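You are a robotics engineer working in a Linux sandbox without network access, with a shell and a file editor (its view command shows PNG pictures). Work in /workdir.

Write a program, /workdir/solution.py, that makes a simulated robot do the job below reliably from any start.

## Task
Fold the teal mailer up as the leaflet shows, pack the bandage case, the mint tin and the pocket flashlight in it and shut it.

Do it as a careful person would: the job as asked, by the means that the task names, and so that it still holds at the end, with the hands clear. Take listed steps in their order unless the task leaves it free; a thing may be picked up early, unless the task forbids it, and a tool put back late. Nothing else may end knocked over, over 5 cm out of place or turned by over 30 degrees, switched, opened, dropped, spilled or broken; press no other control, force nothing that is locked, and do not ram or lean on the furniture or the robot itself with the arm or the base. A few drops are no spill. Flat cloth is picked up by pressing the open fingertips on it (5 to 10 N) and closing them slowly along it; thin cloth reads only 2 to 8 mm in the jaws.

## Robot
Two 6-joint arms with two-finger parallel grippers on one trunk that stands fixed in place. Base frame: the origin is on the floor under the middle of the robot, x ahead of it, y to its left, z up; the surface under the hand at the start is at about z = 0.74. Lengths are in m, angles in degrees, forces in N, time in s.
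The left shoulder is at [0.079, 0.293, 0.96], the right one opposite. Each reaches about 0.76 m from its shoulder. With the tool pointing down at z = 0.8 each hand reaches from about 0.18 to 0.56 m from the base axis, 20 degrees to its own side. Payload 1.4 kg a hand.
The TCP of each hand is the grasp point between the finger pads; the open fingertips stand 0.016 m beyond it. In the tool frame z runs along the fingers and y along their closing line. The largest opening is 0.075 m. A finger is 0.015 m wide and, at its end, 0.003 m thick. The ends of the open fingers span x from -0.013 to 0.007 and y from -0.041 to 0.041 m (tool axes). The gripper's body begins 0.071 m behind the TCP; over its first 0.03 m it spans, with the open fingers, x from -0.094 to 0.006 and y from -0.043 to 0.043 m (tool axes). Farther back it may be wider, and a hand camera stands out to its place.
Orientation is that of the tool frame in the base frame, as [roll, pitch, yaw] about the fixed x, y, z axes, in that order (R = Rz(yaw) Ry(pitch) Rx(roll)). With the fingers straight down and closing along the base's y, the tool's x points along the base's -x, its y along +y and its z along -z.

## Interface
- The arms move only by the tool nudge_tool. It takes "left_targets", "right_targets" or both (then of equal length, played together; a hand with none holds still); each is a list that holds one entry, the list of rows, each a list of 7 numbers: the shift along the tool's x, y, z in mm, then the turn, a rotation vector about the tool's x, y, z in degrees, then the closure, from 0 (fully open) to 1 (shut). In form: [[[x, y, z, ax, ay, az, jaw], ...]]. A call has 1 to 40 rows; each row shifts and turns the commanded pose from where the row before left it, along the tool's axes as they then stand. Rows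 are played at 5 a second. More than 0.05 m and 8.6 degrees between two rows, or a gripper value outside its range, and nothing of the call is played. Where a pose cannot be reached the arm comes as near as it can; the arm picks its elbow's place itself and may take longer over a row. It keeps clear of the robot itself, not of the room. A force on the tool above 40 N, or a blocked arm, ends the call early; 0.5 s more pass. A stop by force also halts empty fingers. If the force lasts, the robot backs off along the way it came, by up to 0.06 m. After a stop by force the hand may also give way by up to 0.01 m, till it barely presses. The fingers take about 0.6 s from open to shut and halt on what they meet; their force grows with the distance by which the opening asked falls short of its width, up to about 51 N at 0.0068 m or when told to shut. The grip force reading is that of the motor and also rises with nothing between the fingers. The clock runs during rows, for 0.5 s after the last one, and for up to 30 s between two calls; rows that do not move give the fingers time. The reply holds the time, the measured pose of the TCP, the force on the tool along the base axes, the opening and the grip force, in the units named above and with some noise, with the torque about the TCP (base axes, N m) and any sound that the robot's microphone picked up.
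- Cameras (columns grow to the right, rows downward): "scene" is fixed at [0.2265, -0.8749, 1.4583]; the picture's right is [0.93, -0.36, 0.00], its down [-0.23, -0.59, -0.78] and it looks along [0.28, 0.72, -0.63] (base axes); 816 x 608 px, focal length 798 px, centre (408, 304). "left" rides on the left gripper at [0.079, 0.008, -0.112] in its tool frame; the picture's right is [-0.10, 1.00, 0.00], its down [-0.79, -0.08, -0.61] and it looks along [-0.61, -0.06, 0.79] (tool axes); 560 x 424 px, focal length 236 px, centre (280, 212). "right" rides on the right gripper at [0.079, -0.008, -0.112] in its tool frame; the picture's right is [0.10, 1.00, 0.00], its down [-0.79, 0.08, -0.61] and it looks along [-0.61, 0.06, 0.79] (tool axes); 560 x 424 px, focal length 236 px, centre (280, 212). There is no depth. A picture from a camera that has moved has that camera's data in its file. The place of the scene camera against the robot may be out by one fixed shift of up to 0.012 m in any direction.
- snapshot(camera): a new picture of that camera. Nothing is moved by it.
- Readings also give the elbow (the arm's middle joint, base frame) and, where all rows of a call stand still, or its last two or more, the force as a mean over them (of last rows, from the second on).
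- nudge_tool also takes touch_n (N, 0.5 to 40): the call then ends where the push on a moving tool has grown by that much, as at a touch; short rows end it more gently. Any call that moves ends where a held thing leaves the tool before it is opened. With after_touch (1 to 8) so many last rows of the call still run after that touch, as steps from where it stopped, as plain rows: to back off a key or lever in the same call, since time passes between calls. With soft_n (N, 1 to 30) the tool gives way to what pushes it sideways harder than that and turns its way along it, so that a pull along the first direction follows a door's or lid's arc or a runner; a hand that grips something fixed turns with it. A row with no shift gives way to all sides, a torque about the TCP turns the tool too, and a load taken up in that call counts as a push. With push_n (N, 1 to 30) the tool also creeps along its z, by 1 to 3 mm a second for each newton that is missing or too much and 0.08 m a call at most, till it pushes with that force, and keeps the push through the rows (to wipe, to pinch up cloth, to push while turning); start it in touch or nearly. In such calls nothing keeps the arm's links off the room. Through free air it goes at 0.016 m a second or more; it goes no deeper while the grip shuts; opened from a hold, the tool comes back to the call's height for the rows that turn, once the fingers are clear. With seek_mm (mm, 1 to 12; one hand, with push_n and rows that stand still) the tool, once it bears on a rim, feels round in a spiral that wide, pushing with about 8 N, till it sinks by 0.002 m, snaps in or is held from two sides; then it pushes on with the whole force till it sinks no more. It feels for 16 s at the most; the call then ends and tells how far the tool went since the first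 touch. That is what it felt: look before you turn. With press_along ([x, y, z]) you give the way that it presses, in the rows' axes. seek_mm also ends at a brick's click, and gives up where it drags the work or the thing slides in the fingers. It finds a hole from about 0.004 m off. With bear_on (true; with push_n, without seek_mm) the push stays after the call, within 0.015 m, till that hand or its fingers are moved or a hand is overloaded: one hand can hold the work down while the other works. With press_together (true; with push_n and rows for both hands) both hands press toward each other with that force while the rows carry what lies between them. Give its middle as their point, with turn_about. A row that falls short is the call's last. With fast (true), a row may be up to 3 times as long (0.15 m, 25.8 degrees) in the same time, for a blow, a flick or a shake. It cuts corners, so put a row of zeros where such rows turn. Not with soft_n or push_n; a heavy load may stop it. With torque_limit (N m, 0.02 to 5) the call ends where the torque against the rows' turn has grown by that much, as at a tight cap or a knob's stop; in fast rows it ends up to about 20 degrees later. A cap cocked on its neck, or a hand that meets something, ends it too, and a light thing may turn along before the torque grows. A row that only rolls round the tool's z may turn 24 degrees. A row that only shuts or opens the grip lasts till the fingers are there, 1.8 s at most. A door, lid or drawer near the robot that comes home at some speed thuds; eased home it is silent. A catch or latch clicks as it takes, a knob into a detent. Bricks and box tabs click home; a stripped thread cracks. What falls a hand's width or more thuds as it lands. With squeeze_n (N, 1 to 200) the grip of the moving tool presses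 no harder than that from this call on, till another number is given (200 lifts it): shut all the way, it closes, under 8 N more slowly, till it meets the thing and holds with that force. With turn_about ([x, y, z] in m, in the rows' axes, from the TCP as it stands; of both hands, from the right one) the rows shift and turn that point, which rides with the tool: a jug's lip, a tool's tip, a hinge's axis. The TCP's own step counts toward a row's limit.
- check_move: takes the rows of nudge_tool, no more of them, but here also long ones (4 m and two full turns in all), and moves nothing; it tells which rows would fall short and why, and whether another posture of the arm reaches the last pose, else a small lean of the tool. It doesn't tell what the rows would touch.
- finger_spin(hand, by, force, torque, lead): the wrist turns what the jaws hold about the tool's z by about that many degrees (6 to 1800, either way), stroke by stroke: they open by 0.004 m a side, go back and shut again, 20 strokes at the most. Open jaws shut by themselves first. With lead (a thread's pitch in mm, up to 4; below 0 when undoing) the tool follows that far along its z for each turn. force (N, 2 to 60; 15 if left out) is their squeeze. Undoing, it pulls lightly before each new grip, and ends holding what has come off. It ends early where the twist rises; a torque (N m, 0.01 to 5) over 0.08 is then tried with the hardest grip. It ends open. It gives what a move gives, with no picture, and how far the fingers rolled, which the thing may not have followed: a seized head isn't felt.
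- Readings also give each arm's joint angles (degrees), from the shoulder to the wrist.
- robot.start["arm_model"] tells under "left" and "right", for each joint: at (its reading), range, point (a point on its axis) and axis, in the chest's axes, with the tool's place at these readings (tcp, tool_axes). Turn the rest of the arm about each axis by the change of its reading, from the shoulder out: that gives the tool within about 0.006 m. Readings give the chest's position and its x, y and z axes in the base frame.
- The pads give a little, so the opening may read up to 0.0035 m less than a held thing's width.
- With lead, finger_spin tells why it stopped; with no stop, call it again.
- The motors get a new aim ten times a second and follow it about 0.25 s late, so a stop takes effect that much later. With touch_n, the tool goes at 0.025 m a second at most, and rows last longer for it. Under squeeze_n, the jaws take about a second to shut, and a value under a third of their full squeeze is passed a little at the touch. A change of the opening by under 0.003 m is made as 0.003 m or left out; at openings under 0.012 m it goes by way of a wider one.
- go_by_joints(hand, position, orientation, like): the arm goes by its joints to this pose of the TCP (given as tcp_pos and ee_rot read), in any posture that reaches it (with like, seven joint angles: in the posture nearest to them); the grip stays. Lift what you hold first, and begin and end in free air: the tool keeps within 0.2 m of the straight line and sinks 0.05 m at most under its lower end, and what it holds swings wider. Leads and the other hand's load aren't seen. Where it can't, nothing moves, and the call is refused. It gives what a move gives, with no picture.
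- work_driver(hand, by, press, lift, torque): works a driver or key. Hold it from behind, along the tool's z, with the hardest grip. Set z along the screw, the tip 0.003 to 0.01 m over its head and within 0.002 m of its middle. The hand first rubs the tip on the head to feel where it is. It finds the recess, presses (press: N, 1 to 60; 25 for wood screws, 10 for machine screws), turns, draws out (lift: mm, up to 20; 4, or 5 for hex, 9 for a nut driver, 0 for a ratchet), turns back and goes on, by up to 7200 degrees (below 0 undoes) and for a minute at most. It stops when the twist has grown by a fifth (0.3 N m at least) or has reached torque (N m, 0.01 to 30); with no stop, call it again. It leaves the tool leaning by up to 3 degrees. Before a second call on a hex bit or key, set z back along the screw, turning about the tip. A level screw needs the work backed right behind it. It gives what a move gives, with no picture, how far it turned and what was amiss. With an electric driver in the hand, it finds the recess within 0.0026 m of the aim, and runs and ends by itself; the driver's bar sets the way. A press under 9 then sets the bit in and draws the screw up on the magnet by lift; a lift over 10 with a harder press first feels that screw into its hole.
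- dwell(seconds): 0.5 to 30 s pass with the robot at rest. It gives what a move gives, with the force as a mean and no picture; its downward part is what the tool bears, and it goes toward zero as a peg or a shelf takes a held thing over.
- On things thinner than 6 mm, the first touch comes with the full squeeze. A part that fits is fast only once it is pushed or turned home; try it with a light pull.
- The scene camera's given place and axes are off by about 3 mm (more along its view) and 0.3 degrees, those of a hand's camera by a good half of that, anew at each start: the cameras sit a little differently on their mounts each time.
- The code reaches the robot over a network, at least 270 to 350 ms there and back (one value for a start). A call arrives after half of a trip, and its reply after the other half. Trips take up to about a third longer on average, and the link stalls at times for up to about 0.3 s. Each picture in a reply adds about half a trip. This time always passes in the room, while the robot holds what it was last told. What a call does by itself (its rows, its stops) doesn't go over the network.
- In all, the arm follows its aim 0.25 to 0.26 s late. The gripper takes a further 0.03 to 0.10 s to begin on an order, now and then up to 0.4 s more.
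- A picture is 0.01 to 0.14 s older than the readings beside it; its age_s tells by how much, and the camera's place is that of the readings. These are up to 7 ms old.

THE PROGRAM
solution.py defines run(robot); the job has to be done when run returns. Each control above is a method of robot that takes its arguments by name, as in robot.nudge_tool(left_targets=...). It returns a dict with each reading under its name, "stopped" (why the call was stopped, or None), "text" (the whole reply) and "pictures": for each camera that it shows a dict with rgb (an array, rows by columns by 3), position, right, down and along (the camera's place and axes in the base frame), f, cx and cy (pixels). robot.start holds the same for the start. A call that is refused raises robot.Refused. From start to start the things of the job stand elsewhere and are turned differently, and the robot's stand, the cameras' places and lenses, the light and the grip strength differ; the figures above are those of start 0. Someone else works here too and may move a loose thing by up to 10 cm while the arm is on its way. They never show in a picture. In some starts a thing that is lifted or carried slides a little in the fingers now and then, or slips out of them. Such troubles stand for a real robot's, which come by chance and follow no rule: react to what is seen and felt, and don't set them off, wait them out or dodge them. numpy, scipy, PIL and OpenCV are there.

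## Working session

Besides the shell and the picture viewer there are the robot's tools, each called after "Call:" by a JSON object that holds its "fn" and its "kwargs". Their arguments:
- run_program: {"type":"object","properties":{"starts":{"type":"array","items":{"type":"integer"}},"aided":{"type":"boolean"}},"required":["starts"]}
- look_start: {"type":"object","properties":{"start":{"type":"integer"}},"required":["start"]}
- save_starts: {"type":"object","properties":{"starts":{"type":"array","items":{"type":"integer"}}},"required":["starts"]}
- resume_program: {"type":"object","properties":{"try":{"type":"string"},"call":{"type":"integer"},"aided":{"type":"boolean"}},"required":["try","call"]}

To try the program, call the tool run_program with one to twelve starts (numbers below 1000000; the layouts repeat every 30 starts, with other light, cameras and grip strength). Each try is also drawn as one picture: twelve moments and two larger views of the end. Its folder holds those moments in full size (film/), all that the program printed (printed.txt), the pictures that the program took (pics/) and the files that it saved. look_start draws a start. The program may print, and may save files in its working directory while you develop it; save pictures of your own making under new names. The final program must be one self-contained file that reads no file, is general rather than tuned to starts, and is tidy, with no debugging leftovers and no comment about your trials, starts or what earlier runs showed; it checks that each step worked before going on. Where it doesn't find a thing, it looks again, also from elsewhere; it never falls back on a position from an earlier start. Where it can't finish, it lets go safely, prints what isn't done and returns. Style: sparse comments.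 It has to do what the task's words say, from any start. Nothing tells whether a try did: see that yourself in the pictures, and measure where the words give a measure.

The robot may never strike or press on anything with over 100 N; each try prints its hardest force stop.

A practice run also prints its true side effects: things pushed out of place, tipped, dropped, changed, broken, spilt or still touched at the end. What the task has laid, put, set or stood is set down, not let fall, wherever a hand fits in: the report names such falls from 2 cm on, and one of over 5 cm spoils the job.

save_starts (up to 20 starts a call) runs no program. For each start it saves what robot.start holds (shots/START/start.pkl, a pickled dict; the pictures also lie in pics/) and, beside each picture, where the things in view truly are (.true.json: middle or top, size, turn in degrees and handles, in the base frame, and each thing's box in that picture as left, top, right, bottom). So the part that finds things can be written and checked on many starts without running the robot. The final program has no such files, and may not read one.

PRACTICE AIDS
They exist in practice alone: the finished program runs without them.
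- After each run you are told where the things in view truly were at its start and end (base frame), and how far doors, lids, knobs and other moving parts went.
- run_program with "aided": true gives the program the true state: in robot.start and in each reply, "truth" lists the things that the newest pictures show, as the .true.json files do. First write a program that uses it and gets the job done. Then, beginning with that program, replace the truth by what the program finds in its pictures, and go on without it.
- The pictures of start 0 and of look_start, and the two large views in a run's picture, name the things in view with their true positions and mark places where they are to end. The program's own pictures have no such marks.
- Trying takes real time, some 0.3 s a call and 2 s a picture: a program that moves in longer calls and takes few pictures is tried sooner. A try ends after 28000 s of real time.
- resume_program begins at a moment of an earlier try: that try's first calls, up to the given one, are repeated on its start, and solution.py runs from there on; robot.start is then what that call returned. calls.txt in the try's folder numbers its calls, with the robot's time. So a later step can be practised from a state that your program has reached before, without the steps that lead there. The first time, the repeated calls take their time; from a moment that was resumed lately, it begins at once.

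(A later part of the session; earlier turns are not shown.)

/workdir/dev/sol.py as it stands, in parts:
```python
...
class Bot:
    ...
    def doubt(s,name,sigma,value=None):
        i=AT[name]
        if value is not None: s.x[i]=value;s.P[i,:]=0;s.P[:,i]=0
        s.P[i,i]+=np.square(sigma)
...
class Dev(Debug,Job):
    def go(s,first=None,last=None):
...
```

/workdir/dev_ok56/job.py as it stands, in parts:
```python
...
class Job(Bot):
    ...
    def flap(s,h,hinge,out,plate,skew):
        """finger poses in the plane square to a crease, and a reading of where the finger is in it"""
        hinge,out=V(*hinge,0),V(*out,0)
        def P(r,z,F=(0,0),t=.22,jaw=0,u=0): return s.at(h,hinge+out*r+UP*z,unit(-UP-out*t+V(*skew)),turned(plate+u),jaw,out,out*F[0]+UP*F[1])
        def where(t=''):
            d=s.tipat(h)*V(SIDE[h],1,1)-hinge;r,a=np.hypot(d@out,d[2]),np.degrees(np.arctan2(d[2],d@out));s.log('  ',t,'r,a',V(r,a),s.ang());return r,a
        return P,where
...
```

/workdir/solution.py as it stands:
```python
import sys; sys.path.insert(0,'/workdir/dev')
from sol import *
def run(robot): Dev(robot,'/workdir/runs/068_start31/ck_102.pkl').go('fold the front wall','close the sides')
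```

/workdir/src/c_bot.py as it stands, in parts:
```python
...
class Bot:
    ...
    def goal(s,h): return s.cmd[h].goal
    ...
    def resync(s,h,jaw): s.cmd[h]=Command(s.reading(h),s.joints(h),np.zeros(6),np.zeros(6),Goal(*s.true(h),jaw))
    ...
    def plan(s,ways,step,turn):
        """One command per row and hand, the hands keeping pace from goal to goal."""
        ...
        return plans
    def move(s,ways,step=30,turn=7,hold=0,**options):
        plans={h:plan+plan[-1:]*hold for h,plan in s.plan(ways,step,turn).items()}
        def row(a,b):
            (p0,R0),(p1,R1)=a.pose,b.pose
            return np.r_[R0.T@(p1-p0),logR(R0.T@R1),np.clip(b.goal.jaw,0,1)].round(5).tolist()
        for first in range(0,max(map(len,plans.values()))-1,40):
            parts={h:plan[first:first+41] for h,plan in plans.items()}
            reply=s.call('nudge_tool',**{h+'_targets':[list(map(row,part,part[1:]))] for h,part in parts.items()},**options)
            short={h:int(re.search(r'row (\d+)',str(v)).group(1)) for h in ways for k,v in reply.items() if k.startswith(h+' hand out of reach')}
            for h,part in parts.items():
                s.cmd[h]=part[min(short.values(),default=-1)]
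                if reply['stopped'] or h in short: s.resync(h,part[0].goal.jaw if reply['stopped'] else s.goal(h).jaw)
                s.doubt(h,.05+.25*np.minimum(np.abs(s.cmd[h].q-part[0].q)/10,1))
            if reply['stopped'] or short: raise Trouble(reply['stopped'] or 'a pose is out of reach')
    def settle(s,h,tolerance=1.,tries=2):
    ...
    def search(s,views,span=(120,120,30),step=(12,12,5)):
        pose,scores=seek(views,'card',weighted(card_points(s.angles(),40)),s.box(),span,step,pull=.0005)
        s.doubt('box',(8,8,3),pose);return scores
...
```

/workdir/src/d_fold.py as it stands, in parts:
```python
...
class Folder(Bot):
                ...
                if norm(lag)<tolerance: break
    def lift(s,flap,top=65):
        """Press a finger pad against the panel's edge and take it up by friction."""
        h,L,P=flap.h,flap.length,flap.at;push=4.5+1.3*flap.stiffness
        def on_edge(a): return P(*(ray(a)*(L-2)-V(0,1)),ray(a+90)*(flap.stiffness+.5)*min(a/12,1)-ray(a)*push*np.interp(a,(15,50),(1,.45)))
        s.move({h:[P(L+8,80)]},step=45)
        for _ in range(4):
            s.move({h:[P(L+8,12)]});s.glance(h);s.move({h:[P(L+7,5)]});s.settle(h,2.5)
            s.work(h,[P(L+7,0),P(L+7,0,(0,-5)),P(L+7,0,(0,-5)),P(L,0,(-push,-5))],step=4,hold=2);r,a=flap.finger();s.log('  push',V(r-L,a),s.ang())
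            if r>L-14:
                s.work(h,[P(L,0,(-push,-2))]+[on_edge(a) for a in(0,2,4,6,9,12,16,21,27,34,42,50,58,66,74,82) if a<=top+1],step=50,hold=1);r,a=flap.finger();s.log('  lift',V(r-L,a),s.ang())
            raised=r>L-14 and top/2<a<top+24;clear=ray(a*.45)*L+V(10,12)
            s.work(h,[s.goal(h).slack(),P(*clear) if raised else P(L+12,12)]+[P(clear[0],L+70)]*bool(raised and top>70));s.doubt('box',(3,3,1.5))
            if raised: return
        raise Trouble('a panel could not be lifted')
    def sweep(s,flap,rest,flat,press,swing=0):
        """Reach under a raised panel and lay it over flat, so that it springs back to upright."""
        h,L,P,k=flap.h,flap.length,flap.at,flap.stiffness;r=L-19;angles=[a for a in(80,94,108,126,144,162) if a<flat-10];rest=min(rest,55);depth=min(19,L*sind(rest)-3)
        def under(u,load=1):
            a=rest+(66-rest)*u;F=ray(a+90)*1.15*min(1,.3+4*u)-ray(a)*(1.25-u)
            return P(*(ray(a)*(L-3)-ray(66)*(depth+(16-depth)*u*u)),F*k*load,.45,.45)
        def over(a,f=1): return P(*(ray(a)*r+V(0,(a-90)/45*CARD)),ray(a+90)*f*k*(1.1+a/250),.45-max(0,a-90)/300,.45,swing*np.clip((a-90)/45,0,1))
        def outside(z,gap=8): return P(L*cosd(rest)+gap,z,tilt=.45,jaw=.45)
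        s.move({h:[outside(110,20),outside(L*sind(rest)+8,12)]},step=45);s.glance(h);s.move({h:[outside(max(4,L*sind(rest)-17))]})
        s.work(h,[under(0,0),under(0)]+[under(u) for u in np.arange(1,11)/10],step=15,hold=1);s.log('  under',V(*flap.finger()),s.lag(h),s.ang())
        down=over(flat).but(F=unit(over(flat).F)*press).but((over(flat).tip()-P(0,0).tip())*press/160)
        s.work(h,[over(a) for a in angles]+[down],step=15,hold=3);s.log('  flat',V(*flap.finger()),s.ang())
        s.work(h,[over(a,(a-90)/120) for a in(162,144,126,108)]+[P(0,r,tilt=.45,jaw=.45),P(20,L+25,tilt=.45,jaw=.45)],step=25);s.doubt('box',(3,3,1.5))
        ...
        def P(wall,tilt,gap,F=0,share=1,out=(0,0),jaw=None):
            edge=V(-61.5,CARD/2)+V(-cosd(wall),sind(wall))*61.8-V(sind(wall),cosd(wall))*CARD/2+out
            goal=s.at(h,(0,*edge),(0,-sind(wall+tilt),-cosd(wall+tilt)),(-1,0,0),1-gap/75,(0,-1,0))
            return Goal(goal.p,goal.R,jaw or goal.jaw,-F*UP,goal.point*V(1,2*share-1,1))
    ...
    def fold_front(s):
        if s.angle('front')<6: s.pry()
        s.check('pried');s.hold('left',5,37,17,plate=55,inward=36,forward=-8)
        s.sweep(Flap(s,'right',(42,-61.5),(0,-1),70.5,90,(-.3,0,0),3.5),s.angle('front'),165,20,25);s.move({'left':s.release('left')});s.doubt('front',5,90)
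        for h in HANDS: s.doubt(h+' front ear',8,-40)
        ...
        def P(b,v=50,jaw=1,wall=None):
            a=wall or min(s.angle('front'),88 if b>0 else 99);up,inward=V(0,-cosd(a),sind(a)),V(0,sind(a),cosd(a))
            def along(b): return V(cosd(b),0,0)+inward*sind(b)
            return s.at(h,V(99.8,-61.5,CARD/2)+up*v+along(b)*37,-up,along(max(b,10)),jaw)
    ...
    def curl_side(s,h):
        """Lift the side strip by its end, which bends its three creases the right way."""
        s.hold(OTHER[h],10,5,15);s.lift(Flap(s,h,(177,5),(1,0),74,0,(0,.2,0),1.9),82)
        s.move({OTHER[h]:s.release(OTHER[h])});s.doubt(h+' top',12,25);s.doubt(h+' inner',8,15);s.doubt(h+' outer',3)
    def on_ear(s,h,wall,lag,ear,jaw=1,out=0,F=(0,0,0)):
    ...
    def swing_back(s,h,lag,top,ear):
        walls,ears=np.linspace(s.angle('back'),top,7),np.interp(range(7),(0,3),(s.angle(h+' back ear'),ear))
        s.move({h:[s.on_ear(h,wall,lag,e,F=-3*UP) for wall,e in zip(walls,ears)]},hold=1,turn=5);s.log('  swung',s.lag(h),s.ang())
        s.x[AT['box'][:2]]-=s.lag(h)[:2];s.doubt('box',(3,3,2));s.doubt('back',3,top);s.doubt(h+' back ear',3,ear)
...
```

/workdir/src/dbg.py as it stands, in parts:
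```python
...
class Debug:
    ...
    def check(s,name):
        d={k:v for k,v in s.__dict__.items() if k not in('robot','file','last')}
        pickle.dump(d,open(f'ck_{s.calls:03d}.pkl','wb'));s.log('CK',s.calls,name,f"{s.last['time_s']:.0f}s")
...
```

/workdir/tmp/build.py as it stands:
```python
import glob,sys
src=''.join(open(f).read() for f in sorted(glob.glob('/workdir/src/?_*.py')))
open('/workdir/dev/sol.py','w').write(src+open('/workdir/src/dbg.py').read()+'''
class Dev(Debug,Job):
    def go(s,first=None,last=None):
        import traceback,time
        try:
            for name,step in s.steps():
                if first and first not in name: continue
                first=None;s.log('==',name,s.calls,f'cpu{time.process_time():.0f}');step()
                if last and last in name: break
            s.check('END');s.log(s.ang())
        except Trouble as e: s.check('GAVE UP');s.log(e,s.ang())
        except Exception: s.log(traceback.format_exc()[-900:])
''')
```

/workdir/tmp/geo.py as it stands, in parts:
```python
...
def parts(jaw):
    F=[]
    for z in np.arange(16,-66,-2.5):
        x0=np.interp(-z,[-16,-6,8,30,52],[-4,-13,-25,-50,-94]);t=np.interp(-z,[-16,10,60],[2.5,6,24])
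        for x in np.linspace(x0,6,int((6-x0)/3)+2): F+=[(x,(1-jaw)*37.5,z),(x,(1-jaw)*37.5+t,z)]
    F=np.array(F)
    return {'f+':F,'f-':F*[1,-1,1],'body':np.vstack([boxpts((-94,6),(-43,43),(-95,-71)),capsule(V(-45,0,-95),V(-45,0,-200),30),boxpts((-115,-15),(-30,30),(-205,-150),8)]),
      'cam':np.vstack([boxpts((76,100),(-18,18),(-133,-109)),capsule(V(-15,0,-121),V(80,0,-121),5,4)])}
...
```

```bash
cd /workdir; d=$(ls -d runs/077*); ls $d | head -50; grep -n "269\|270" $d/calls.txt | cut -c1-400; grep -rh "held thing left" runs/*/log.txt runs/*/printed.txt 2>/dev/null | awk '{print length($0), $0}' | sort -rn | head -3; grep -rh "^STOP\|stopped" runs/0[0-5]*/log.txt | cut -c1-330 | sed -E 's/[0-9]+//g' | sort | uniq -c | sort -rn | head
```

```text
calls.txt
ck_102.pkl
ck_115.pkl
ck_137.pkl
ck_149.pkl
ck_161.pkl
ck_184.pkl
ck_206.pkl
ck_222.pkl
ck_238.pkl
ck_264.pkl
ck_277.pkl
film
film.png
log.txt
pics
printed.txt
solution.py
v106_glance.png
v115_achieve.png
v118_stroke.png
v124_stroke.png
v127_stroke.png
v133_stroke.png
v137_achieve.png
v141_glance.png
v149_achieve.png
v153_glance.png
v161_achieve.png
v166_glance.png
v175_glance.png
v184_achieve.png
v189_glance.png
v197_glance.png
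v206_achieve.png
v211_glance.png
v222_achieve.png
v227_glance.png
v238_achieve.png
v241_glance.png
v249_glance.png
v257_glance.png
v267_glance.png
v277_achieve.png
269:269 463.1 s nudge_tool
270:270 464.9 s nudge_tool
108 STOP stopped in row 3 (right hand): the held thing left the tool; the commanded pose is now the measured one
108 EXTRA stopped in row 3 (right hand) the held thing left the tool; the commanded pose is now the measured one
77 TROUBLE stopped in row 2 (left hand): the held thing left  | T-14,+2,+1 FW=10
     67 STOP None
     10 STOP stopped in row  (left hand): the force on the tool passed its limit at  N (the readings are from after the stop); the commanded pose is now the measured one
     10 EXTRA stopped in row  (left hand) the force on the tool passed its limit at  N (the readings are from after the stop); the commanded pose is now the measured one
      6 STOP stopped in row  (left hand): the arm was blocked; the commanded pose is now the measured one
      6 EXTRA stopped in row  (left hand) the arm was blocked; the commanded pose is now the measured one
      4 STOP stopped in row  (right hand): the force on the tool passed its limit at  N (the readings are from after the stop); the commanded pose is now the measured one
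      4 EXTRA stopped in row  (right hand) the force on the tool passed its limit at  N (the readings are from after the stop); the commanded pose is now the measured one
      2 STOP stopped in row  (left hand): the arm was blocked (hand on something outside); the commanded pose is now the measured one
      2 EXTRA stopped in row  (left hand) the arm was blocked (hand on something outside); the commanded pose is now the measured one
      1 ['stopped', 'text', 'left hand would fall short', 'truth', 'pictures'] left hand would fall short: row , , , , , , , , , , , , , , ,  (row : the arm would meet the robot's body; short by . m and . degrees; no clear posture reaches the last pose from here)
```

```bash
cd /workdir; python3 - <<'E'
p='/workdir/src/c_bot.py';t=open(p).read()
def rep(a,b):
    global t
    assert t.count(a)==1,a
    t=t.replace(a,b)
rep("""    def move(s,ways,step=30,turn=7,hold=0,**options):
""","""    def move(s,ways,step=30,turn=7,hold=0,carrying=False,**options):
        \"\"\"Take the hands through their goals. Card that leaves the fingers ends the move only when carrying.\"\"\"
""")
rep("""            if reply['stopped'] or short: raise""","""            if 'held thing left' in str(reply['stopped']) and not carrying:
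                done=first+int(re.search(r'\\d+',reply['stopped']).group())
                return s.move({h:[c.goal for c in plan[min(done,len(plan)-1):]] for h,plan in plans.items()},step,turn,**options)
            if reply['stopped'] or short: raise""")
rep("""            for h,part in parts.items():
                s.cmd[h]=part[min(short.values(),default=-1)]
                if reply['stopped'] or h in short: s.resync(h,part[0].goal.jaw if reply['stopped'] else s.goal(h).jaw)
""","""            stop=re.search(r'row (\\d+)',str(reply['stopped']));last=min([*short.values(),int(stop.group(1)) if stop else 40])
            for h,part in parts.items():
                s.cmd[h]=part[min(last,len(part)-1)]
                if reply['stopped'] or h in short: s.resync(h,s.goal(h).jaw)
""")
rep("""                done=first+int(re.search(r'\\d+',reply['stopped']).group())
                return s.move({h:[c.goal for c in plan[min(done,len(plan)-1):]]""","""                return s.move({h:[c.goal for c in plan[min(first+last,len(plan)-1):]]""")
open(p,'w').write(t)
p='/workdir/src/d_fold.py';t=open(p).read()
rep("165,20,25)","165,25,25)")
rep("*press/160)","*press/200)")
rep("for wall,e in zip(walls,ears)]},hold=1,turn=5)","for wall,e in zip(walls,ears)]},hold=1,turn=5,carrying=True)")
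open(p,'w').write(t)
E
tmp/rs 077 264 'close the sides' 'close the sides'
python3 - <<'E'
t=open('/workdir/solution.py').read()
t=t.replace("def run(robot): Dev(robot,","def run(robot):\n    s=Dev(robot,").replace(").go(",");s.raise_back=lambda:None;s.go(")
open('/workdir/solution.py','w').write(t);print(t)
E
```

```text
import sys; sys.path.insert(0,'/workdir/dev')
from sol import *
def run(robot):
    s=Dev(robot,'/workdir/runs/077_start31/ck_264.pkl');s.raise_back=lambda:None;s.go('close the sides','close the sides')
```

Call:
{"fn": "resume_program", "kwargs": {"try": "077_start31", "call": 264, "aided": true}}

```text
start 31: the program ran to its end; ended at 449 s after 0 calls; force stops 0; side effects: welcome box left back ear is still touched; picture: runs/078_start31/film.png
truly, at the start (base frame, m): teal mailer middle [0.314, 0.168, 0.741], turned -92.0 degrees; bandage case middle [0.294, 0.521, 0.748], turned -12.0 degrees; teal mailer inside top [0.318, 0.167, 0.743], turned -92.0 degrees; mint tin middle [0.484, 0.387, 0.748], turned -33.0 degrees; pocket flashlight middle [0.208, -0.18, 0.748], turned 30.0 degrees; teal mailer right outer wall middle [0.308, 0.029, 0.741], turned to 0.0 degrees (shut 90.0, open 0.0); teal mailer right wall top middle [0.306, -0.01, 0.741], turned to 0.0 degrees (shut 90.0, open 0.0); teal mailer right front ear middle [0.213, 0.044, 0.741], turned to -0.0 degrees (shut 90.0, open 0.0); teal mailer left front ear middle [0.224, 0.299, 0.741], turned to -0.0 degrees (shut 90.0, open 0.0); teal mailer right inner wall middle [0.305, -0.048, 0.741], turned to 0.0 degrees (shut 90.0, open 0.0); teal mailer left wall top middle [0.322, 0.345, 0.741], turned to 0.0 degrees (shut 90.0, open 0.0); teal mailer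 left inner wall middle [0.323, 0.383, 0.741], turned to 0.0 degrees (shut 90.0, open 0.0); teal mailer left outer wall middle [0.32, 0.306, 0.741], turned to 0.0 degrees (shut 90.0, open 0.0); teal mailer right back ear middle [0.404, 0.036, 0.741], turned to 0.0 degrees (shut 90.0, open 0.0); teal mailer front wall middle [0.217, 0.172, 0.741], turned to 0.0 degrees (shut 90.0, open 0.0); teal mailer left back ear middle [0.415, 0.291, 0.741], turned to 0.0 degrees (shut 90.0, open 0.0)
truly, at the end (base frame, m): teal mailer middle [0.394, 0.02, 0.742], turned -90.0 degrees; bandage case middle [0.327, 0.537, 0.748], turned 41.0 degrees; teal mailer inside top [0.398, 0.02, 0.743], turned -90.0 degrees; mint tin middle [0.484, 0.387, 0.748], turned -33.0 degrees; pocket flashlight middle [0.342, -0.391, 0.748], turned -18.0 degrees; teal mailer left back ear middle [0.432, 0.126, 0.778], turned to 77.4 degrees (shut 90.0, open 0.0); teal mailer left front ear middle [0.358, 0.123, 0.778], turned to 84.6 degrees (shut 90.0, open 0.0); teal mailer left outer wall middle [0.395, 0.159, 0.742], turned to 0.0 degrees (shut 90.0, open 0.0); teal mailer right front ear middle [0.356, -0.082, 0.778], turned to 85.9 degrees (shut 90.0, open 0.0); teal mailer right lid wing middle [0.466, -0.099, 0.872], turned to 0.1 degrees (shut 90.0, open 0.0); teal mailer left lid wing middle [0.468, 0.138, 0.872], turned to -1.5 degrees (shut 90.0, open 0.0); teal mailer right back ear middle [0.43, -0.078, 0.778], turned to 94.2 degrees (shut 90.0, open 0.0); teal mailer left wall top middle [0.396, 0.198, 0.742], turned to 6.2 degrees (shut 90.0, open 0.0); teal mailer left inner wall middle [0.396, 0.229, 0.763], turned to 29.7 degrees (shut 90.0, open 0.0); teal mailer back wall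 middle [0.458, 0.019, 0.777], turned to 85.5 degrees (shut 90.0, open 0.0); teal mailer right outer wall middle [0.393, -0.119, 0.742], turned to -0.0 degrees (shut 90.0, open 0.0)
truly, parts that move: teal mailer right outer wall turns from 90 (shut) to 0 (open) degrees: 0 at the start, 0 to 0.1 on the way, -0 at the end; teal mailer right wall top turns from 90 (shut) to 0 (open) degrees: 0 at the start, 0 to 57.9 on the way, 25.6 at the end; teal mailer right front ear turns from 90 (shut) to 0 (open) degrees: -0 at the start, -51.9 to 167.4 on the way, 85.9 at the end; teal mailer left front ear turns from 90 (shut) to 0 (open) degrees: -0 at the start, -51.9 to 161.7 on the way, 84.6 at the end; teal mailer right inner wall turns from 90 (shut) to 0 (open) degrees: 0 at the start, 0 to 21.1 on the way, 6.2 at the end; teal mailer left wall top turns from 90 (shut) to 0 (open) degrees: 0 at the start, 0 to 19.7 on the way, 6.2 at the end; teal mailer left inner wall turns from 90 (shut) to 0 (open) degrees: 0 at the start, 0 to 64.7 on the way, 29.7 at the end; teal mailer left outer wall turns from 90 (shut) to 0 (open) degrees: 0 at the start, 0 to 0.1 on the way, 0 at the end
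```

```bash
cd /workdir; tmp/lg ''
```

```text
== close the sides 264 cpu1
Traceback (most recent call last):
  File "/workdir/dev/sol.py", line 928, in go
    first=None;s.log('==',name,s.calls,f'cpu{time.process_time():.0f}');step()
                                                                        ~~~~^^
  File "/workdir/dev/sol.py", line 871, in <lambda>
    yield 'close the sides',lambda:s.achieve('close the sides',s.close_sides,lambda:s.angle('left outer')>80,tries=1)
                                   ~~~~~~~~~^^^^^^^^^^^^^^^^^^^^^^^^^^^^^^^^^^^^^^^^^^^^^^^^^^^^^^^^^^^^^^^^^^^^^^^^^
  File "/workdir/dev/sol.py", line 841, in achieve
    s.check(what)
    ~~~~~~~^^^^^^
  File "/workdir/dev/sol.py", line 915, in check
    pickle.dump(d,open(f'ck_{s.calls:03d}.pkl','wb'));s.log('CK',s.calls,name,f"{s.last['time_s']:.0f}s")
    ~~~~~~~~~~~^^^^^^^^^^^^^^^^^^^^^^^^^^^^^^^^^^^^^^
AttributeError: Can't get local object 'run.<locals>.<lambda>'
```

```bash
cd /workdir; sed -i "s/if k not in('robot','file','last')}/if k not in('robot','file','last') and not callable(v)}/" src/dbg.py
cat > tmp/rs <<'E'
#!/bin/bash
# [PRE='python stmts on s'] rs run call first [last]  -> solution.py that resumes; rs alone -> whole run
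cd /workdir; python3 tmp/build.py
if [ -z "$1" ]; then a="Dev(robot)";b="${2:+None,'$2'}"; else d=$(ls -d /workdir/runs/$1*|tail -1); a="Dev(robot,'$d/ck_$(printf %03d $2).pkl')";b="'$3'${4:+,'$4'}"; fi
printf "import sys; sys.path.insert(0,'/workdir/dev')\nfrom sol import *\ndef run(robot):\n    s=$a\n    ${PRE:-pass}\n    s.go($b)\n" > solution.py
E
PRE='s.raise_back=lambda:None' tmp/rs 077 264 'close the sides' 'close the sides'
```

```text
(no output)
```

Call:
{"fn": "resume_program", "kwargs": {"try": "077_start31", "call": 264, "aided": true}}

```text
start 31: the program ran to its end; ended at 500 s after 25 calls; force stops 0; side effects: welcome box right side is still touched; welcome box right inner is still touched; welcome box right roll is still touched; picture: runs/079_start31/film.png
truly, at the start (base frame, m): teal mailer middle [0.314, 0.168, 0.741], turned -92.0 degrees; bandage case middle [0.294, 0.521, 0.748], turned -12.0 degrees; teal mailer inside top [0.318, 0.167, 0.743], turned -92.0 degrees; mint tin middle [0.484, 0.387, 0.748], turned -33.0 degrees; pocket flashlight middle [0.208, -0.18, 0.748], turned 30.0 degrees; teal mailer right outer wall middle [0.308, 0.029, 0.741], turned to 0.0 degrees (shut 90.0, open 0.0); teal mailer right wall top middle [0.306, -0.01, 0.741], turned to 0.0 degrees (shut 90.0, open 0.0); teal mailer right front ear middle [0.213, 0.044, 0.741], turned to -0.0 degrees (shut 90.0, open 0.0); teal mailer left front ear middle [0.224, 0.299, 0.741], turned to -0.0 degrees (shut 90.0, open 0.0); teal mailer right inner wall middle [0.305, -0.048, 0.741], turned to 0.0 degrees (shut 90.0, open 0.0); teal mailer left wall top middle [0.322, 0.345, 0.741], turned to 0.0 degrees (shut 90.0, open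 0.0); teal mailer left inner wall middle [0.323, 0.383, 0.741], turned to 0.0 degrees (shut 90.0, open 0.0); teal mailer left outer wall middle [0.32, 0.306, 0.741], turned to 0.0 degrees (shut 90.0, open 0.0); teal mailer right back ear middle [0.404, 0.036, 0.741], turned to 0.0 degrees (shut 90.0, open 0.0); teal mailer front wall middle [0.217, 0.172, 0.741], turned to 0.0 degrees (shut 90.0, open 0.0); teal mailer left back ear middle [0.415, 0.291, 0.741], turned to 0.0 degrees (shut 90.0, open 0.0)
truly, at the end (base frame, m): teal mailer middle [0.256, -0.137, 0.883], turned -66.0 degrees; bandage case middle [0.327, 0.537, 0.748], turned 41.0 degrees; mint tin middle [0.484, 0.387, 0.748], turned -33.0 degrees; pocket flashlight middle [0.342, -0.391, 0.748], turned -18.0 degrees; teal mailer right outer wall middle [0.322, -0.218, 0.918], turned to 89.3 degrees (shut 90.0, open 0.0); teal mailer right inner wall middle [0.318, -0.206, 0.918], turned to 95.2 degrees (shut 90.0, open 0.0); teal mailer right front ear middle [0.297, -0.221, 0.946], turned to 89.5 degrees (shut 90.0, open 0.0); teal mailer right wall top middle [0.344, -0.201, 0.942], turned to 76.0 degrees (shut 90.0, open 0.0); teal mailer right back ear middle [0.346, -0.207, 0.89], turned to 89.5 degrees (shut 90.0, open 0.0); teal mailer front wall middle [0.238, -0.136, 0.954], turned to 84.4 degrees (shut 90.0, open 0.0); teal mailer back wall middle [0.321, -0.111, 0.857], turned to 83.0 degrees (shut 90.0, open 0.0); teal mailer right lid wing middle [0.44, -0.181, 0.923], turned to 0.1 degrees (shut 90.0, open 0.0); teal mailer lid middle [0.392, -0.073, 0.909], turned to -1.3 degrees (shut 90.0, open 0.0); teal mailer left back ear middle [0.262, -0.019, 0.866], turned to 76.6 degrees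 (shut 90.0, open 0.0); teal mailer left front ear middle [0.21, -0.031, 0.923], turned to 67.0 degrees (shut 90.0, open 0.0); teal mailer left lid wing middle [0.344, 0.034, 0.895], turned to -1.3 degrees (shut 90.0, open 0.0)
truly, parts that move: teal mailer right outer wall turns from 90 (shut) to 0 (open) degrees: 0 at the start, 0 to 89.6 on the way, 89.3 at the end; teal mailer right wall top turns from 90 (shut) to 0 (open) degrees: 0 at the start, 0 to 91.3 on the way, 76 at the end; teal mailer right front ear turns from 90 (shut) to 0 (open) degrees: -0 at the start, -0 to 89.6 on the way, 89.5 at the end; teal mailer left front ear turns from 90 (shut) to 0 (open) degrees: -0 at the start, -0 to 84.6 on the way, 67 at the end; teal mailer right inner wall turns from 90 (shut) to 0 (open) degrees: 0 at the start, 0 to 95.2 on the way, 95.2 at the end; teal mailer left wall top turns from 90 (shut) to 0 (open) degrees: 0 at the start, 0 to 6.2 on the way, 6.1 at the end; teal mailer left inner wall turns from 90 (shut) to 0 (open) degrees: 0 at the start, 0 to 29.7 on the way, 29.5 at the end; teal mailer left outer wall turns from 90 (shut) to 0 (open) degrees: 0 at the start, -0.3 to 0.5 on the way, -0 at the end
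```

```bash
cd /workdir; tmp/lg ''
```

```text
== close the sides 264 cpu1
CK 264 close the sides 449s
CK 264 raised 449s
look 267 glance 0.0% (408,20,-91) back=85 rt=15 | T-14,+0,-0 BW=86
STOP 269 row 31 (right hand): the held thing left the tool; the commanded
  in (-4,-8,-8) 19.9 | T-14,+1,-0 RBE=90 RFE=89 RIW=73 ROW=89 RWT=91
CK 271 rolled 466s
  seat 0 17.2 (92,-32,84) 23.4 (-3,-1,18) | T-13,+0,+1 BW=89
  seat 16 23.8 (93,-34,80) 24.3 (-2,-1,24) | T-13,+0,+1
  seat 0 24.9 (93,-34,80) 23.4 (-2,-2,25) | T-13,+0,+1 RIW=77 RWT=88
  seat 14 26 (94,-35,77) 23.9 (-1,-1,25) | T-13,+0,+1
  seat 0 26 (94,-35,77) 23.4 (-2,-2,26) | T-13,+0,+1
  seat 14 26 (94,-35,77) 23.8 (-1,-2,25) | T-13,+0,+1
  seat 16 26 (94,-35,77) 23.8 (-1,-2,25) | T-13,+0,+1
TROUBLE the tabs did not click | T-13,+0,+1
STOP 285 row 10 (right hand): the held thing left the tool; the commanded
  searched 0.563 0.341 (361,-104,-76)
look 289 achieve 34.1% (361,-104,-76) back=91 | T-105,-33,+10 t49 BW=83 LFE=67 RIW=95 RWT=76
CK 289 GAVE UP 498s
could not close the sides | T-105,-33,+10 t49
```

```bash
cd /workdir
python3 - <<'E'
p='/workdir/src/d_fold.py';t=open(p).read()
def rep(a,b):
    global t
    assert t.count(a)==1,a
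    t=t.replace(a,b)
rep("def lift(s,flap,top=65):","def lift(s,flap,top=65,thrust=(6,6,4.5,2.7,2.7,2.7),rock=0):")
rep("""push=4.5+1.3*flap.stiffness
        def on_edge(a): return P(*(ray(a)*(L-2)-V(0,1)),ray(a+90)*(flap.stiffness+.5)*min(a/12,1)-ray(a)*push*np.interp(a,(15,50),(1,.45)))
""","""push=thrust[0]
        def on_edge(a): return P(*(ray(a)*(L-2)-V(0,1)),ray(a+90)*(flap.stiffness+.5)*min(a/12,1)-ray(a)*np.interp(a,(0,15,30,50,65,80),thrust),.22-rock*max(0,a-10)/70)
""")
rep("(0,.2,0),1.9),82)","(0,.2,0),1.9),82,*s.curl)")
t+="Folder.curl=((7,10,11,9,6,4.5),.4)\n"
open(p,'w').write(t)
E
tmp/rs 077 222 'curl the right' 'curl the right'
```

```text
(no output)
```

Call:
{"fn": "resume_program", "kwargs": {"try": "077_start31", "call": 222, "aided": true}}

```text
start 31: the program ran to its end; ended at 406 s after 16 calls; force stops 0; side effects: none; picture: runs/080_start31/film.png
truly, at the start (base frame, m): teal mailer middle [0.314, 0.168, 0.741], turned -92.0 degrees; bandage case middle [0.294, 0.521, 0.748], turned -12.0 degrees; teal mailer inside top [0.318, 0.167, 0.743], turned -92.0 degrees; mint tin middle [0.484, 0.387, 0.748], turned -33.0 degrees; pocket flashlight middle [0.208, -0.18, 0.748], turned 30.0 degrees; teal mailer right outer wall middle [0.308, 0.029, 0.741], turned to 0.0 degrees (shut 90.0, open 0.0); teal mailer right wall top middle [0.306, -0.01, 0.741], turned to 0.0 degrees (shut 90.0, open 0.0); teal mailer right front ear middle [0.213, 0.044, 0.741], turned to -0.0 degrees (shut 90.0, open 0.0); teal mailer left front ear middle [0.224, 0.299, 0.741], turned to -0.0 degrees (shut 90.0, open 0.0); teal mailer right inner wall middle [0.305, -0.048, 0.741], turned to 0.0 degrees (shut 90.0, open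 0.0); teal mailer left wall top middle [0.322, 0.345, 0.741], turned to 0.0 degrees (shut 90.0, open 0.0); teal mailer left inner wall middle [0.323, 0.383, 0.741], turned to 0.0 degrees (shut 90.0, open 0.0); teal mailer left outer wall middle [0.32, 0.306, 0.741], turned to 0.0 degrees (shut 90.0, open 0.0); teal mailer right back ear middle [0.404, 0.036, 0.741], turned to 0.0 degrees (shut 90.0, open 0.0); teal mailer front wall middle [0.217, 0.172, 0.741], turned to 0.0 degrees (shut 90.0, open 0.0); teal mailer left back ear middle [0.415, 0.291, 0.741], turned to 0.0 degrees (shut 90.0, open 0.0)
truly, at the end (base frame, m): teal mailer middle [0.342, 0.029, 0.742], turned -93.0 degrees; bandage case middle [0.327, 0.537, 0.748], turned 41.0 degrees; teal mailer inside top [0.346, 0.029, 0.743], turned -93.0 degrees; mint tin middle [0.484, 0.387, 0.748], turned -33.0 degrees; pocket flashlight middle [0.342, -0.391, 0.748], turned -18.0 degrees; teal mailer left inner wall middle [0.352, 0.238, 0.763], turned to 30.2 degrees (shut 90.0, open 0.0); teal mailer right inner wall middle [0.331, -0.181, 0.762], turned to 35.6 degrees (shut 90.0, open 0.0); teal mailer left wall top middle [0.35, 0.206, 0.742], turned to 6.2 degrees (shut 90.0, open 0.0); teal mailer right wall top middle [0.333, -0.149, 0.742], turned to -0.3 degrees (shut 90.0, open 0.0); teal mailer left front ear middle [0.31, 0.133, 0.778], turned to 84.7 degrees (shut 90.0, open 0.0); teal mailer right front ear middle [0.3, -0.071, 0.778], turned to 85.9 degrees (shut 90.0, open 0.0); teal mailer left outer wall middle [0.349, 0.168, 0.742], turned to 0.0 degrees (shut 90.0, open 0.0); teal mailer right outer wall middle [0.335, -0.11, 0.742], turned to 0.0 degrees (shut 90.0, open 0.0);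 teal mailer right back ear middle [0.433, -0.074, 0.769], turned to 94.2 degrees (shut 90.0, open 0.0); teal mailer left back ear middle [0.442, 0.122, 0.769], turned to 94.3 degrees (shut 90.0, open 0.0); teal mailer front wall middle [0.277, 0.032, 0.777], turned to 85.2 degrees (shut 90.0, open 0.0)
truly, parts that move: teal mailer right outer wall turns from 90 (shut) to 0 (open) degrees: 0 at the start, 0 to 0.1 on the way, 0 at the end; teal mailer right wall top turns from 90 (shut) to 0 (open) degrees: 0 at the start, -0.3 to 9.3 on the way, -0.3 at the end; teal mailer right front ear turns from 90 (shut) to 0 (open) degrees: -0 at the start, -51.9 to 167.4 on the way, 85.9 at the end; teal mailer left front ear turns from 90 (shut) to 0 (open) degrees: -0 at the start, -51.9 to 161.7 on the way, 84.7 at the end; teal mailer right inner wall turns from 90 (shut) to 0 (open) degrees: 0 at the start, 0 to 74 on the way, 35.6 at the end; teal mailer left wall top turns from 90 (shut) to 0 (open) degrees: 0 at the start, 0 to 19.7 on the way, 6.2 at the end; teal mailer left inner wall turns from 90 (shut) to 0 (open) degrees: 0 at the start, 0 to 64.7 on the way, 30.2 at the end; teal mailer left outer wall turns from 90 (shut) to 0 (open) degrees: 0 at the start, 0 to 0.1 on the way, 0 at the end
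```

```bash
cd /workdir; tmp/lg ''
```

```text
== curl the right side 222 cpu1
CK 222 fold the right top 377s
look 227 glance 0.0% (356,28,-93)  | T-14,+1,+0
  push (-4,-0) | T-14,+1,+0
  lift (-3,83) | T-14,+1,+0 RIW=74 RWT=9
look 238 achieve 0.0% (356,28,-93) lo=-3 rt=20 ri=15 | T-14,+1,+0 RIW=36 RWT=-0
CK 238 END 404s
| T-14,+1,+0
```

```bash
cd /workdir; python3 - <<'E'
p='/workdir/src/d_fold.py';t=open(p).read()
def rep(a,b):
    global t
    assert t.count(a)==1,a
    t=t.replace(a,b)
rep("82,*s.curl)","82,(7,10,11,9,6,4.5),.4)")
rep("Folder.curl=((7,10,11,9,6,4.5),.4)\n","")
rep("s.doubt(h+' top',12,25);s.doubt(h+' inner',8,15)","s.doubt(h+' top',1.5,2);s.doubt(h+' inner',12,34)")
rep('"""Lift the side strip by its end, which bends its three creases the right way."""','"""Lift the side strip by its end, with a thrust that bends the last crease and spares the top one."""')
open(p,'w').write(t)
E
tmp/rs 080 238 'close the sides' 
```

```text
(no output)
```

Call:
{"fn": "resume_program", "kwargs": {"try": "080_start31", "call": 238, "aided": true}}

```text
start 31: the program ran to its end; ended at 845 s after 256 calls; force stops 1, the hardest at 40 N; side effects: none; picture: runs/081_start31/film.png
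truly, at the start (base frame, m): teal mailer middle [0.314, 0.168, 0.741], turned -92.0 degrees; bandage case middle [0.294, 0.521, 0.748], turned -12.0 degrees; teal mailer inside top [0.318, 0.167, 0.743], turned -92.0 degrees; mint tin middle [0.484, 0.387, 0.748], turned -33.0 degrees; pocket flashlight middle [0.208, -0.18, 0.748], turned 30.0 degrees; teal mailer right outer wall middle [0.308, 0.029, 0.741], turned to 0.0 degrees (shut 90.0, open 0.0); teal mailer right wall top middle [0.306, -0.01, 0.741], turned to 0.0 degrees (shut 90.0, open 0.0); teal mailer right front ear middle [0.213, 0.044, 0.741], turned to -0.0 degrees (shut 90.0, open 0.0); teal mailer left front ear middle [0.224, 0.299, 0.741], turned to -0.0 degrees (shut 90.0, open 0.0); teal mailer right inner wall middle [0.305, -0.048, 0.741], turned to 0.0 degrees (shut 90.0, open 0.0); teal mailer left wall top middle [0.322, 0.345, 0.741], turned to 0.0 degrees (shut 90.0, open 0.0); teal mailer left inner wall middle [0.323, 0.383, 0.741], turned to 0.0 degrees (shut 90.0, open 0.0); teal mailer left outer wall middle [0.32, 0.306, 0.741], turned to 0.0 degrees (shut 90.0, open 0.0); teal mailer right back ear middle [0.404, 0.036, 0.741], turned to 0.0 degrees (shut 90.0, open 0.0); teal mailer front wall middle [0.217, 0.172, 0.741], turned to 0.0 degrees (shut 90.0, open 0.0); teal mailer left back ear middle [0.415, 0.291, 0.741], turned to 0.0 degrees (shut 90.0, open 0.0)
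truly, at the end (base frame, m): teal mailer middle [0.439, -0.007, 0.741], turned -81.0 degrees; bandage case middle [0.441, -0.015, 0.751], turned 11.0 degrees; teal mailer inside top [0.443, -0.007, 0.743], turned -81.0 degrees; mint tin middle [0.432, 0.045, 0.751], turned 8.0 degrees; pocket flashlight middle [0.46, -0.069, 0.751], turned 9.0 degrees; teal mailer left lid wing middle [0.421, 0.083, 0.827], turned to 90.8 degrees (shut 90.0, open 0.0); teal mailer left wall top middle [0.423, 0.092, 0.813], turned to 88.0 degrees (shut 90.0, open 0.0); teal mailer right lid wing middle [0.45, -0.099, 0.827], turned to 89.7 degrees (shut 90.0, open 0.0); teal mailer left outer wall middle [0.423, 0.095, 0.777], turned to 89.6 degrees (shut 90.0, open 0.0); teal mailer right wall top middle [0.455, -0.106, 0.813], turned to 88.6 degrees (shut 90.0, open 0.0); teal mailer left inner wall middle [0.424, 0.088, 0.778], turned to 91.4 degrees (shut 90.0, open 0.0); teal mailer tuck flap middle [0.373, -0.018, 0.879], turned to 47.0 degrees (shut 90.0, open 0.0); teal mailer right outer wall middle [0.456, -0.109, 0.777], turned to 89.6 degrees (shut 90.0, open 0.0); teal mailer front wall middle [0.379, -0.017, 0.777], turned to 90.9 degrees (shut 90.0, open 0.0); teal mailer lid middle [0.451, -0.005, 0.849], turned to 52.0 degrees (shut 90.0, open 0.0); teal mailer back wall middle [0.499, 0.003, 0.777], turned to 91.1 degrees (shut 90.0, open 0.0)
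truly, parts that move: teal mailer right outer wall turns from 90 (shut) to 0 (open) degrees: 0 at the start, 0 to 90.4 on the way, 89.6 at the end; teal mailer right wall top turns from 90 (shut) to 0 (open) degrees: 0 at the start, -0.3 to 90.4 on the way, 88.6 at the end; teal mailer right front ear turns from 90 (shut) to 0 (open) degrees: -0 at the start, -0 to 90.6 on the way, 89.6 at the end; teal mailer left front ear turns from 90 (shut) to 0 (open) degrees: -0 at the start, -0 to 90.2 on the way, 89.6 at the end; teal mailer right inner wall turns from 90 (shut) to 0 (open) degrees: 0 at the start, 0 to 127 on the way, 90.8 at the end; teal mailer left wall top turns from 90 (shut) to 0 (open) degrees: 0 at the start, 0 to 90.7 on the way, 88 at the end; teal mailer left inner wall turns from 90 (shut) to 0 (open) degrees: 0 at the start, 0 to 132.4 on the way, 91.4 at the end; teal mailer left outer wall turns from 90 (shut) to 0 (open) degrees: 0 at the start, 0 to 90.4 on the way, 89.6 at the end
```

```bash
cd /workdir; tmp/lg ''
```

```text
== close the sides 238 cpu1
CK 238 close the sides 406s
look 241 glance 0.1% (356,29,-93)  | T-14,+0,+0
  pinch (2,-1,3) 2.1 | T-15,+0,+0
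  swung (-0,0,5) | T-11,-3,+1 BW=51 LBE=75
look 249 glance 0.0% (360,26,-92) back=50 lbe=76 | T-14,+0,+0
  pinch (2,2,3) 2.1 | T-14,+0,+0
  swung (3,2,2) | T-14,-1,-1 BW=92
look 258 glance 0.5% (361,25,-93) back=92 | T-15,+0,+0
  pinch (-6,2,-4) 2.3 | T-13,+0,-1 LBE=78
CK 265 raised 450s
look 268 glance 0.0% (406,19,-91) back=85 | T-15,+1,-0 BW=86
STOP 270 row 31 (right hand): the held thing left the tool; the commanded
  in (-1,-7,-5) 20.7 | T-15,+2,-0 RBE=90 RFE=90 RIW=127 ROW=90 RWT=37
CK 272 rolled 466s
  seat 0 15.6 (97,-35,85) 8.9 (-3,-1,22) | T-14,+1,-0 RIW=116 RWT=64
  seat 16 18.6 (95,-36,83) 16.1 (-3,-2,24) | T-14,+1,-0 RIW=101 RWT=72
  seat 0 19.2 (97,-37,83) 10.1 (-2,-2,26) | T-14,+1,-0 RIW=110 RWT=69
  seat 14 20.1 (96,-36,83) 13.7 (-3,-1,26) | T-14,+1,-0
  seat 0 21.5 (98,-37,81) 8.9 (-3,-3,26) | T-14,+1,-0 RWT=72
EXTRA 280 heard click, click
  seat 14 24.7 (98,-40,77) 13.7 (-2,1,26) | T-14,+1,-0 RIW=92 RWT=88
CK 282 right 486s
look 285 glance 0.0% (406,19,-91) back=89 rbe=90 ro=90 rt=90 ri=90 | T-14,+1,-0 BW=90 FW=88
  in (8,3,-1) 21.5 | T-14,+1,-0 BW=87 LBE=90 LFE=90 LIW=132 LOW=90 LWT=30
  seat 0 13.6 (-101,-40,83) 8.7 (-6,3,22) | T-14,+1,-0 LIW=115 LWT=65
  seat 16 16.3 (-99,-40,83) 15.8 (-4,-1,24) | T-14,+1,-0 LIW=103 LWT=72
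  seat 0 17.6 (-101,-40,83) 9.9 (-4,2,27) | T-14,+1,-0 LIW=110 LWT=69
  seat 14 17.3 (-100,-40,83) 14.3 (-3,1,25) | T-14,+1,-0
  seat 0 18.9 (-102,-41,82) 8.7 (-3,3,26) | T-14,+1,-0 LWT=72
EXTRA 295 heard click, click
  seat 14 21.4 (-102,-42,79) 13.7 (-3,-1,26) | T-14,+1,-0 LIW=96 LWT=85
look 301 achieve 0.0% (407,20,-91) front=89 lbe=90 lo=91 lt=90 li=90 | T-14,-0,+0 LIW=89 LWT=91 RIW=89
== pack the mint tin 301 cpu3
CK 301 pack the mint tin 524s
look 303 sight 0.0% (407,20,-91)  | T-14,-0,+0
  sight mint tin (500,385,-34) 0.819 T-16,+2,+1 z0
  down {'turn': 0, 'tilt': 26, 'slant': 0} (1,0,-0) (-2,-1,6)
  picked 41.4 (-1,0,3) T-16,+2,+0 z24
look 312 glance 0.1% (407,20,-91)  | T-14,-0,+0
  put (1,-1,-4) (-1,1,7) 41.4
look 324 achieve 0.0% (407,20,-91)  | T-14,-0,+0
== pack the bandage case 324 cpu5
CK 324 pack the bandage case 559s
  searched 0.103 0.103 (407,20,-91)
look 326 sight 10.3% (407,20,-91)  | T-14,-0,+0
  sight bandage case (347,541,40) 0.93 T-20,-4,+1 z0
STOP 330 row 4 (left hand): the force on the tool passed its limit at 40 
look 338 hunt 0.0% (407,20,-91)  | T-14,-0,+0
  item bandage case (343,538,42) 0.864 T-16,-1,-1 z0
TROUBLE stopped in row 4 (left hand): the force on the too | T-14,-0,+0
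look 344 achieve 0.0% (407,20,-91)  | T-14,-0,+0
CK 344 pack the bandage case 592s
  searched 0.127 0.127 (407,20,-91)
look 346 sight 12.7% (407,20,-91)  | T-14,-0,+0
  sight bandage case (345,541,40) 0.929 T-18,-4,+1 z0
  down {'turn': 0, 'tilt': 26, 'slant': 0} (4,3,-3) (-2,-4,13)
  picked 51.5 (5,3,2) T-20,-4,+1 z23
look 355 glance 0.1% (407,20,-91)  | T-14,+0,+0
  put (5,-3,-0) (-2,1,7) 51.5
look 364 achieve 0.0% (407,20,-91)  | T-14,+0,+0
== pack the pocket flashlight 364 cpu8
CK 364 pack the pocket flashlight 627s
  searched 0.095 0.095 (407,20,-91)
look 366 sight 9.5% (407,20,-91)  | T-14,+0,+0
  sight pocket flashlight (351,-396,-18) 0.929 T-9,+5,+0 z0
  down {'turn': 0, 'tilt': 26, 'slant': 0} (10,-3,0) (-2,-0,8)
  picked 27.6 (3,1,-0) T-3,-1,-1 z29 tilt1
look 375 glance 0.0% (407,20,-91)  | T-14,+0,+0
  put (3,3,-1) (-1,-2,5) 27.6
look 386 achieve 0.0% (407,20,-91)  | T-14,+1,+0
== fold the left wing 386 cpu9
CK 386 fold the left wing 661s
look 389 glance 0.0% (407,20,-91)  | T-14,+1,+0
  wall 8.9 (1,-0,0) | T-14,+1,+0
look 396 carry 0.0% (426,1,-87)  | T-14,+2,+0
look 400 glance 0.0% (426,1,-87)  | T-14,+2,+0
  follow (-133,34,123) (-0,2,2) 33.8 | T-17,+3,+1 t1 BW=91 LLW=25 L=6
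  follow (-117,25,126) (-0,-5,-1) 54.7 | T-18,+3,+2 t1 LLW=46
  follow (-89,11,124) (-4,6,1) 54.9 | T-17,+3,+1 LLW=102 L=0
  follow (-89,13,125) (-5,5,0) 54.9 | T-17,+3,+1
  follow (-69,24,127) (-2,-2,-2) 44.3 | T-16,+2,+1 LLW=129
  flat 9.1 | T-16,+2,+0 LLW=172
look 412 carry 0.0% (428,0,-89) lw=91 | T-14,+1,+0 t1 LLW=91
look 417 achieve 0.0% (428,0,-89)  | T-14,+1,+0
== fold the right wing 417 cpu10
CK 417 fold the right wing 713s
look 420 glance 0.1% (428,-0,-89)  | T-14,+1,+0
  wall 8.9 (1,-0,0) | T-14,+0,+0
look 425 carry 0.4% (416,8,-107)  | T-13,+0,+1
look 429 glance 0.3% (416,8,-107)  | T-14,+1,+2
  follow (138,27,123) (-4,10,2) 33.3 | T-17,+0,-0 L=6 RLW=32
  follow (137,30,124) (-3,7,1) 33.4 | T-17,+0,-0
  follow (136,32,125) (-3,5,-0) 33.4 | T-17,+0,-0
  follow (118,24,132) (-1,-3,-7) 54.7 | T-17,+0,-0 RLW=50
  follow (117,23,130) (0,-2,-5) 54.7 | T-17,+0,-0
  follow (95,10,120) (-1,8,5) 54.9 | T-17,+0,-0 L=1 RLW=92
  follow (92,13,123) (2,6,2) 54.9 | T-17,+0,-0 RLW=96
  follow (72,31,130) (-1,-7,-5) 45.0 | T-15,+0,+1 L=-2 RLW=124
  follow (69,21,127) (2,3,-2) 45.0 | T-15,+0,+1
  flat 7.8 | T-15,+0,+1 L=0 RLW=172
look 445 carry 0.0% (438,-5,-90) rw=91 | T-15,+1,+1 LIW=92 RLW=90
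look 450 achieve 0.0% (437,-5,-90)  | T-13,+1,+1 LWT=88
== shut the lid 450 cpu12
CK 450 shut the lid 771s
look 453 glance 0.0% (437,-5,-90)  | T-13,+1,+1
  rim (-98,21,70) (-2,3,16) | T-13,+1,+1
  searched 0.0153 0.0148 (437,-5,-90)
look 461 glance 1.5% (437,-5,-90)  | T-13,+1,+1
  pinch 2.1 | T-13,+1,+1 L=12 TF=17
  swung 2.1 | T-13,+0,+1 BW=86 L=-9 TF=106
CK 467 lid 802s
  searched 0.0199 0.0338 (438,-6,-89)
look 470 glance 2.0% (437,-5,-90) lid=4 tuck=50 | T-13,+0,+1 BW=89 L=2 TF=54
  follow (22,1,193) (-2,3,6) 69.7 | T-13,+0,+1 L=6 TF=77
  follow (22,1,194) (-2,2,5) 69.9 | T-13,+0,+1
  follow (21,-5,177) (-1,-3,-1) 69.7 | T-13,+0,+1 TF=93
  follow (21,-9,157) (-1,-2,-1) 69.7 | T-13,+0,+1 L=13 TF=111
  follow (21,-16,156) (-1,-3,-10) 42.2 | T-13,+0,+1 L=16 TF=106
  follow (20,-17,156) (-0,-2,-10) 42.2 | T-13,+0,+1
  follow (21,-17,155) (-1,-2,-9) 42.2 | T-13,+0,+1
  follow (22,-29,147) (-2,-4,-21) 39.5 | T-13,+0,+1 L=26 TF=101
  follow (22,-34,143) (-2,1,-17) 39.5 | T-12,+0,+1 L=31 TF=97
  follow (22,-34,143) (-2,1,-17) 39.5 | T-12,+0,+1
  follow (32,-64,89) (-12,21,15) 39.1 | T-0,-2,+8 L=68 TF=67
  follow (24,-59,92) (-4,16,12) 39.1 | T+1,-2,+9 TF=72
  follow (24,-49,101) (-4,6,4) 39.1 | T+1,-2,+9 L=61 TF=80
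  follow (12,-50,85) (8,-1,-5) 39.3 | T+2,-2,+9 L=65 TF=90
  follow (16,-50,84) (4,-2,-3) 39.1 | T+2,-2,+9
  home (20,-39,105) (-2,-2,2) | T+2,-2,+9 L=70 TF=60
  home (23,-46,77) (1,-0,2) | T+3,-2,+9 L=84
  home (23,-48,68) (-2,-0,13) | T+3,-2,+9 FW=91 L=87 TF=43
  scan lid 90.0 55 4.191124
  scan tuck 90.0 65 0.68322563
  searched 0.194 0.00859 (453,-7,-81)
  scan tuck 58.5 45 0.80062103
look 494 achieve 0.0% (453,-7,-81) lid=56 tuck=45 | T-14,+0,+0 L=52 TF=47
CK 494 GAVE UP 844s
could not shut the lid | T-14,+0,+0
```

```bash
cd /workdir
cut -c1-200 runs/056*/log.txt | tail -32; grep -n "def shut" -A26 dev/job.py | cut -c1-280; grep -n "def tuck" -A14 dev/job.py | cut -c1-280
```

```text
look shut [(178, 279), (95, 172)] med 0.53 box (425,-1,-91) tuck=63
  follow (20,4,191) (-0,2,4) 69.4 | T417,0,-89 BW=91 L=8 TF=88
  follow (20,-4,173) (0,-3,1) 69.4 | T417,0,-89 L=13 TF=102
  follow (20,-8,159) (0,-3,-4) 69.4 | T417,0,-89 L=15 TF=114
  follow (20,-23,145) (-0,4,2) 39.7 | T417,0,-89 L=29
  follow (20,-32,129) (0,-2,-3) 39.7 | T417,0,-89 L=39
  follow (19,-45,101) (1,2,3) 39.7 | T417,0,-89 LLW=93 L=55 TF=113
  follow (19,-51,77) (1,-1,3) 39.7 | T417,0,-89 L=67
  home (21,-32,107) (-1,-2,2) | T417,0,-89 LLW=95 L=70 TF=104
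  home (22,-40,82) (2,-0,3) | T417,0,-89 L=84 TF=95
  home (24,-45,68) (-0,-1,12) | T417,0,-89 LLW=91 L=91 TF=88
  free | T417,0,-89
look end [(124, 244), (161, 227), (159, 227)] med 0.51 box (425,-1,-91) lid=90 tuck=90
| T417,0,-89
241:    def shut(s,h):
242-        def way(): return s.lidway(h,s.lidangle(),s.x[IX['tuck']])
243-        s.move({h:[s.arm[h].goal.but(UP*30),way()[0][0]]},step=45);s.look('scene',h,tag='shut')
244-        come,bend,ride,home,off=way()
245-        s.move({h:come});s.follow(h,bend[1:],n=2,step=12,tol=7);s.follow(h,ride,n=2,step=12,tol=9,gain=.1)
246-        for u in(home[:2],home[2:4],home[4:]): s.work(h,u,step=12,hold=2);s.log('  home',s.tipat(h),s.force(h),s.ang())
247-        s.move({h:off,OTHER[h]:s.release(OTHER[h],60)});s.log('  free',s.ang());s.doubt('lid',2,90);s.doubt('tuck',1,90)
217:    def tuck(s,h):
218-        def G(l,t,jaw=1,out=0,tilt=None):
219-            tilt=l+t if tilt is None else tilt
220-            return s.at(h,(30,*(corner(l)+45*swung(l+t)+out*swung(tilt))),(0,*-swung(tilt)),(-1,0,0),jaw)
221-        l,t=s.lidangle(),s.x[IX['tuck']];a=max(30,l+t)
222-        s.move({h:[s.arm[h].goal.but(UP*40),G(l,t,.3,50,a).but(s.box()[1]@V(130*SIDE[h],-60,0)),G(l,t,.3,50,a)]},step=45);s.look('scene',h,tag='tuck')
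223-        l,t=s.lidangle(),s.x[IX['tuck']];a=max(30,l+t);l1=l+(a-l-t)*.4
224-        s.move({h:[G(l,t,.3,25,a),G(l,t,.3,0,a)]});s.settle(h,tol=2.5)
225-        s.move({h:[G(l1,a-l1,.75),G(l1,a-l1)]},hold=3,squeeze_n=200);s.log('  pinch',s.tipat(h),s.opening(h),s.ang())
226-        s.move({h:[G(l1+(-18-l1)*u,a-l1+(112-a+l1)*u) for u in np.linspace(0,1,9)]},hold=1,turn=6);s.log('  swung',s.tipat(h),s.opening(h),s.ang())
227-        s.move({h:[G(-8,88),G(0,60),G(0,60,.6),G(0,60,.6),G(0,60,.6,40)]});s.log('  free',s.ang());s.doubt('tuck',6,60);s.doubt('lid',5,0)
228-    def lidway(s,h,l0,t0,r=41):
229-        def ontuck(l,t,off=0): return corner(l)+r*swung(l+t)+(T/2+off)*swung(l+t-90)
230-        def onlid(l,off=0): return corner(l)-22*swung(l)+(T/2+off)*swung(l-90)
231-        def G(p,tilt,gap,F=(0,0),finger=-1): return s.at(h,(20,*p),lean(tilt),(-1,0,0),1-gap/75,(0,finger,0),(0,*F))
```

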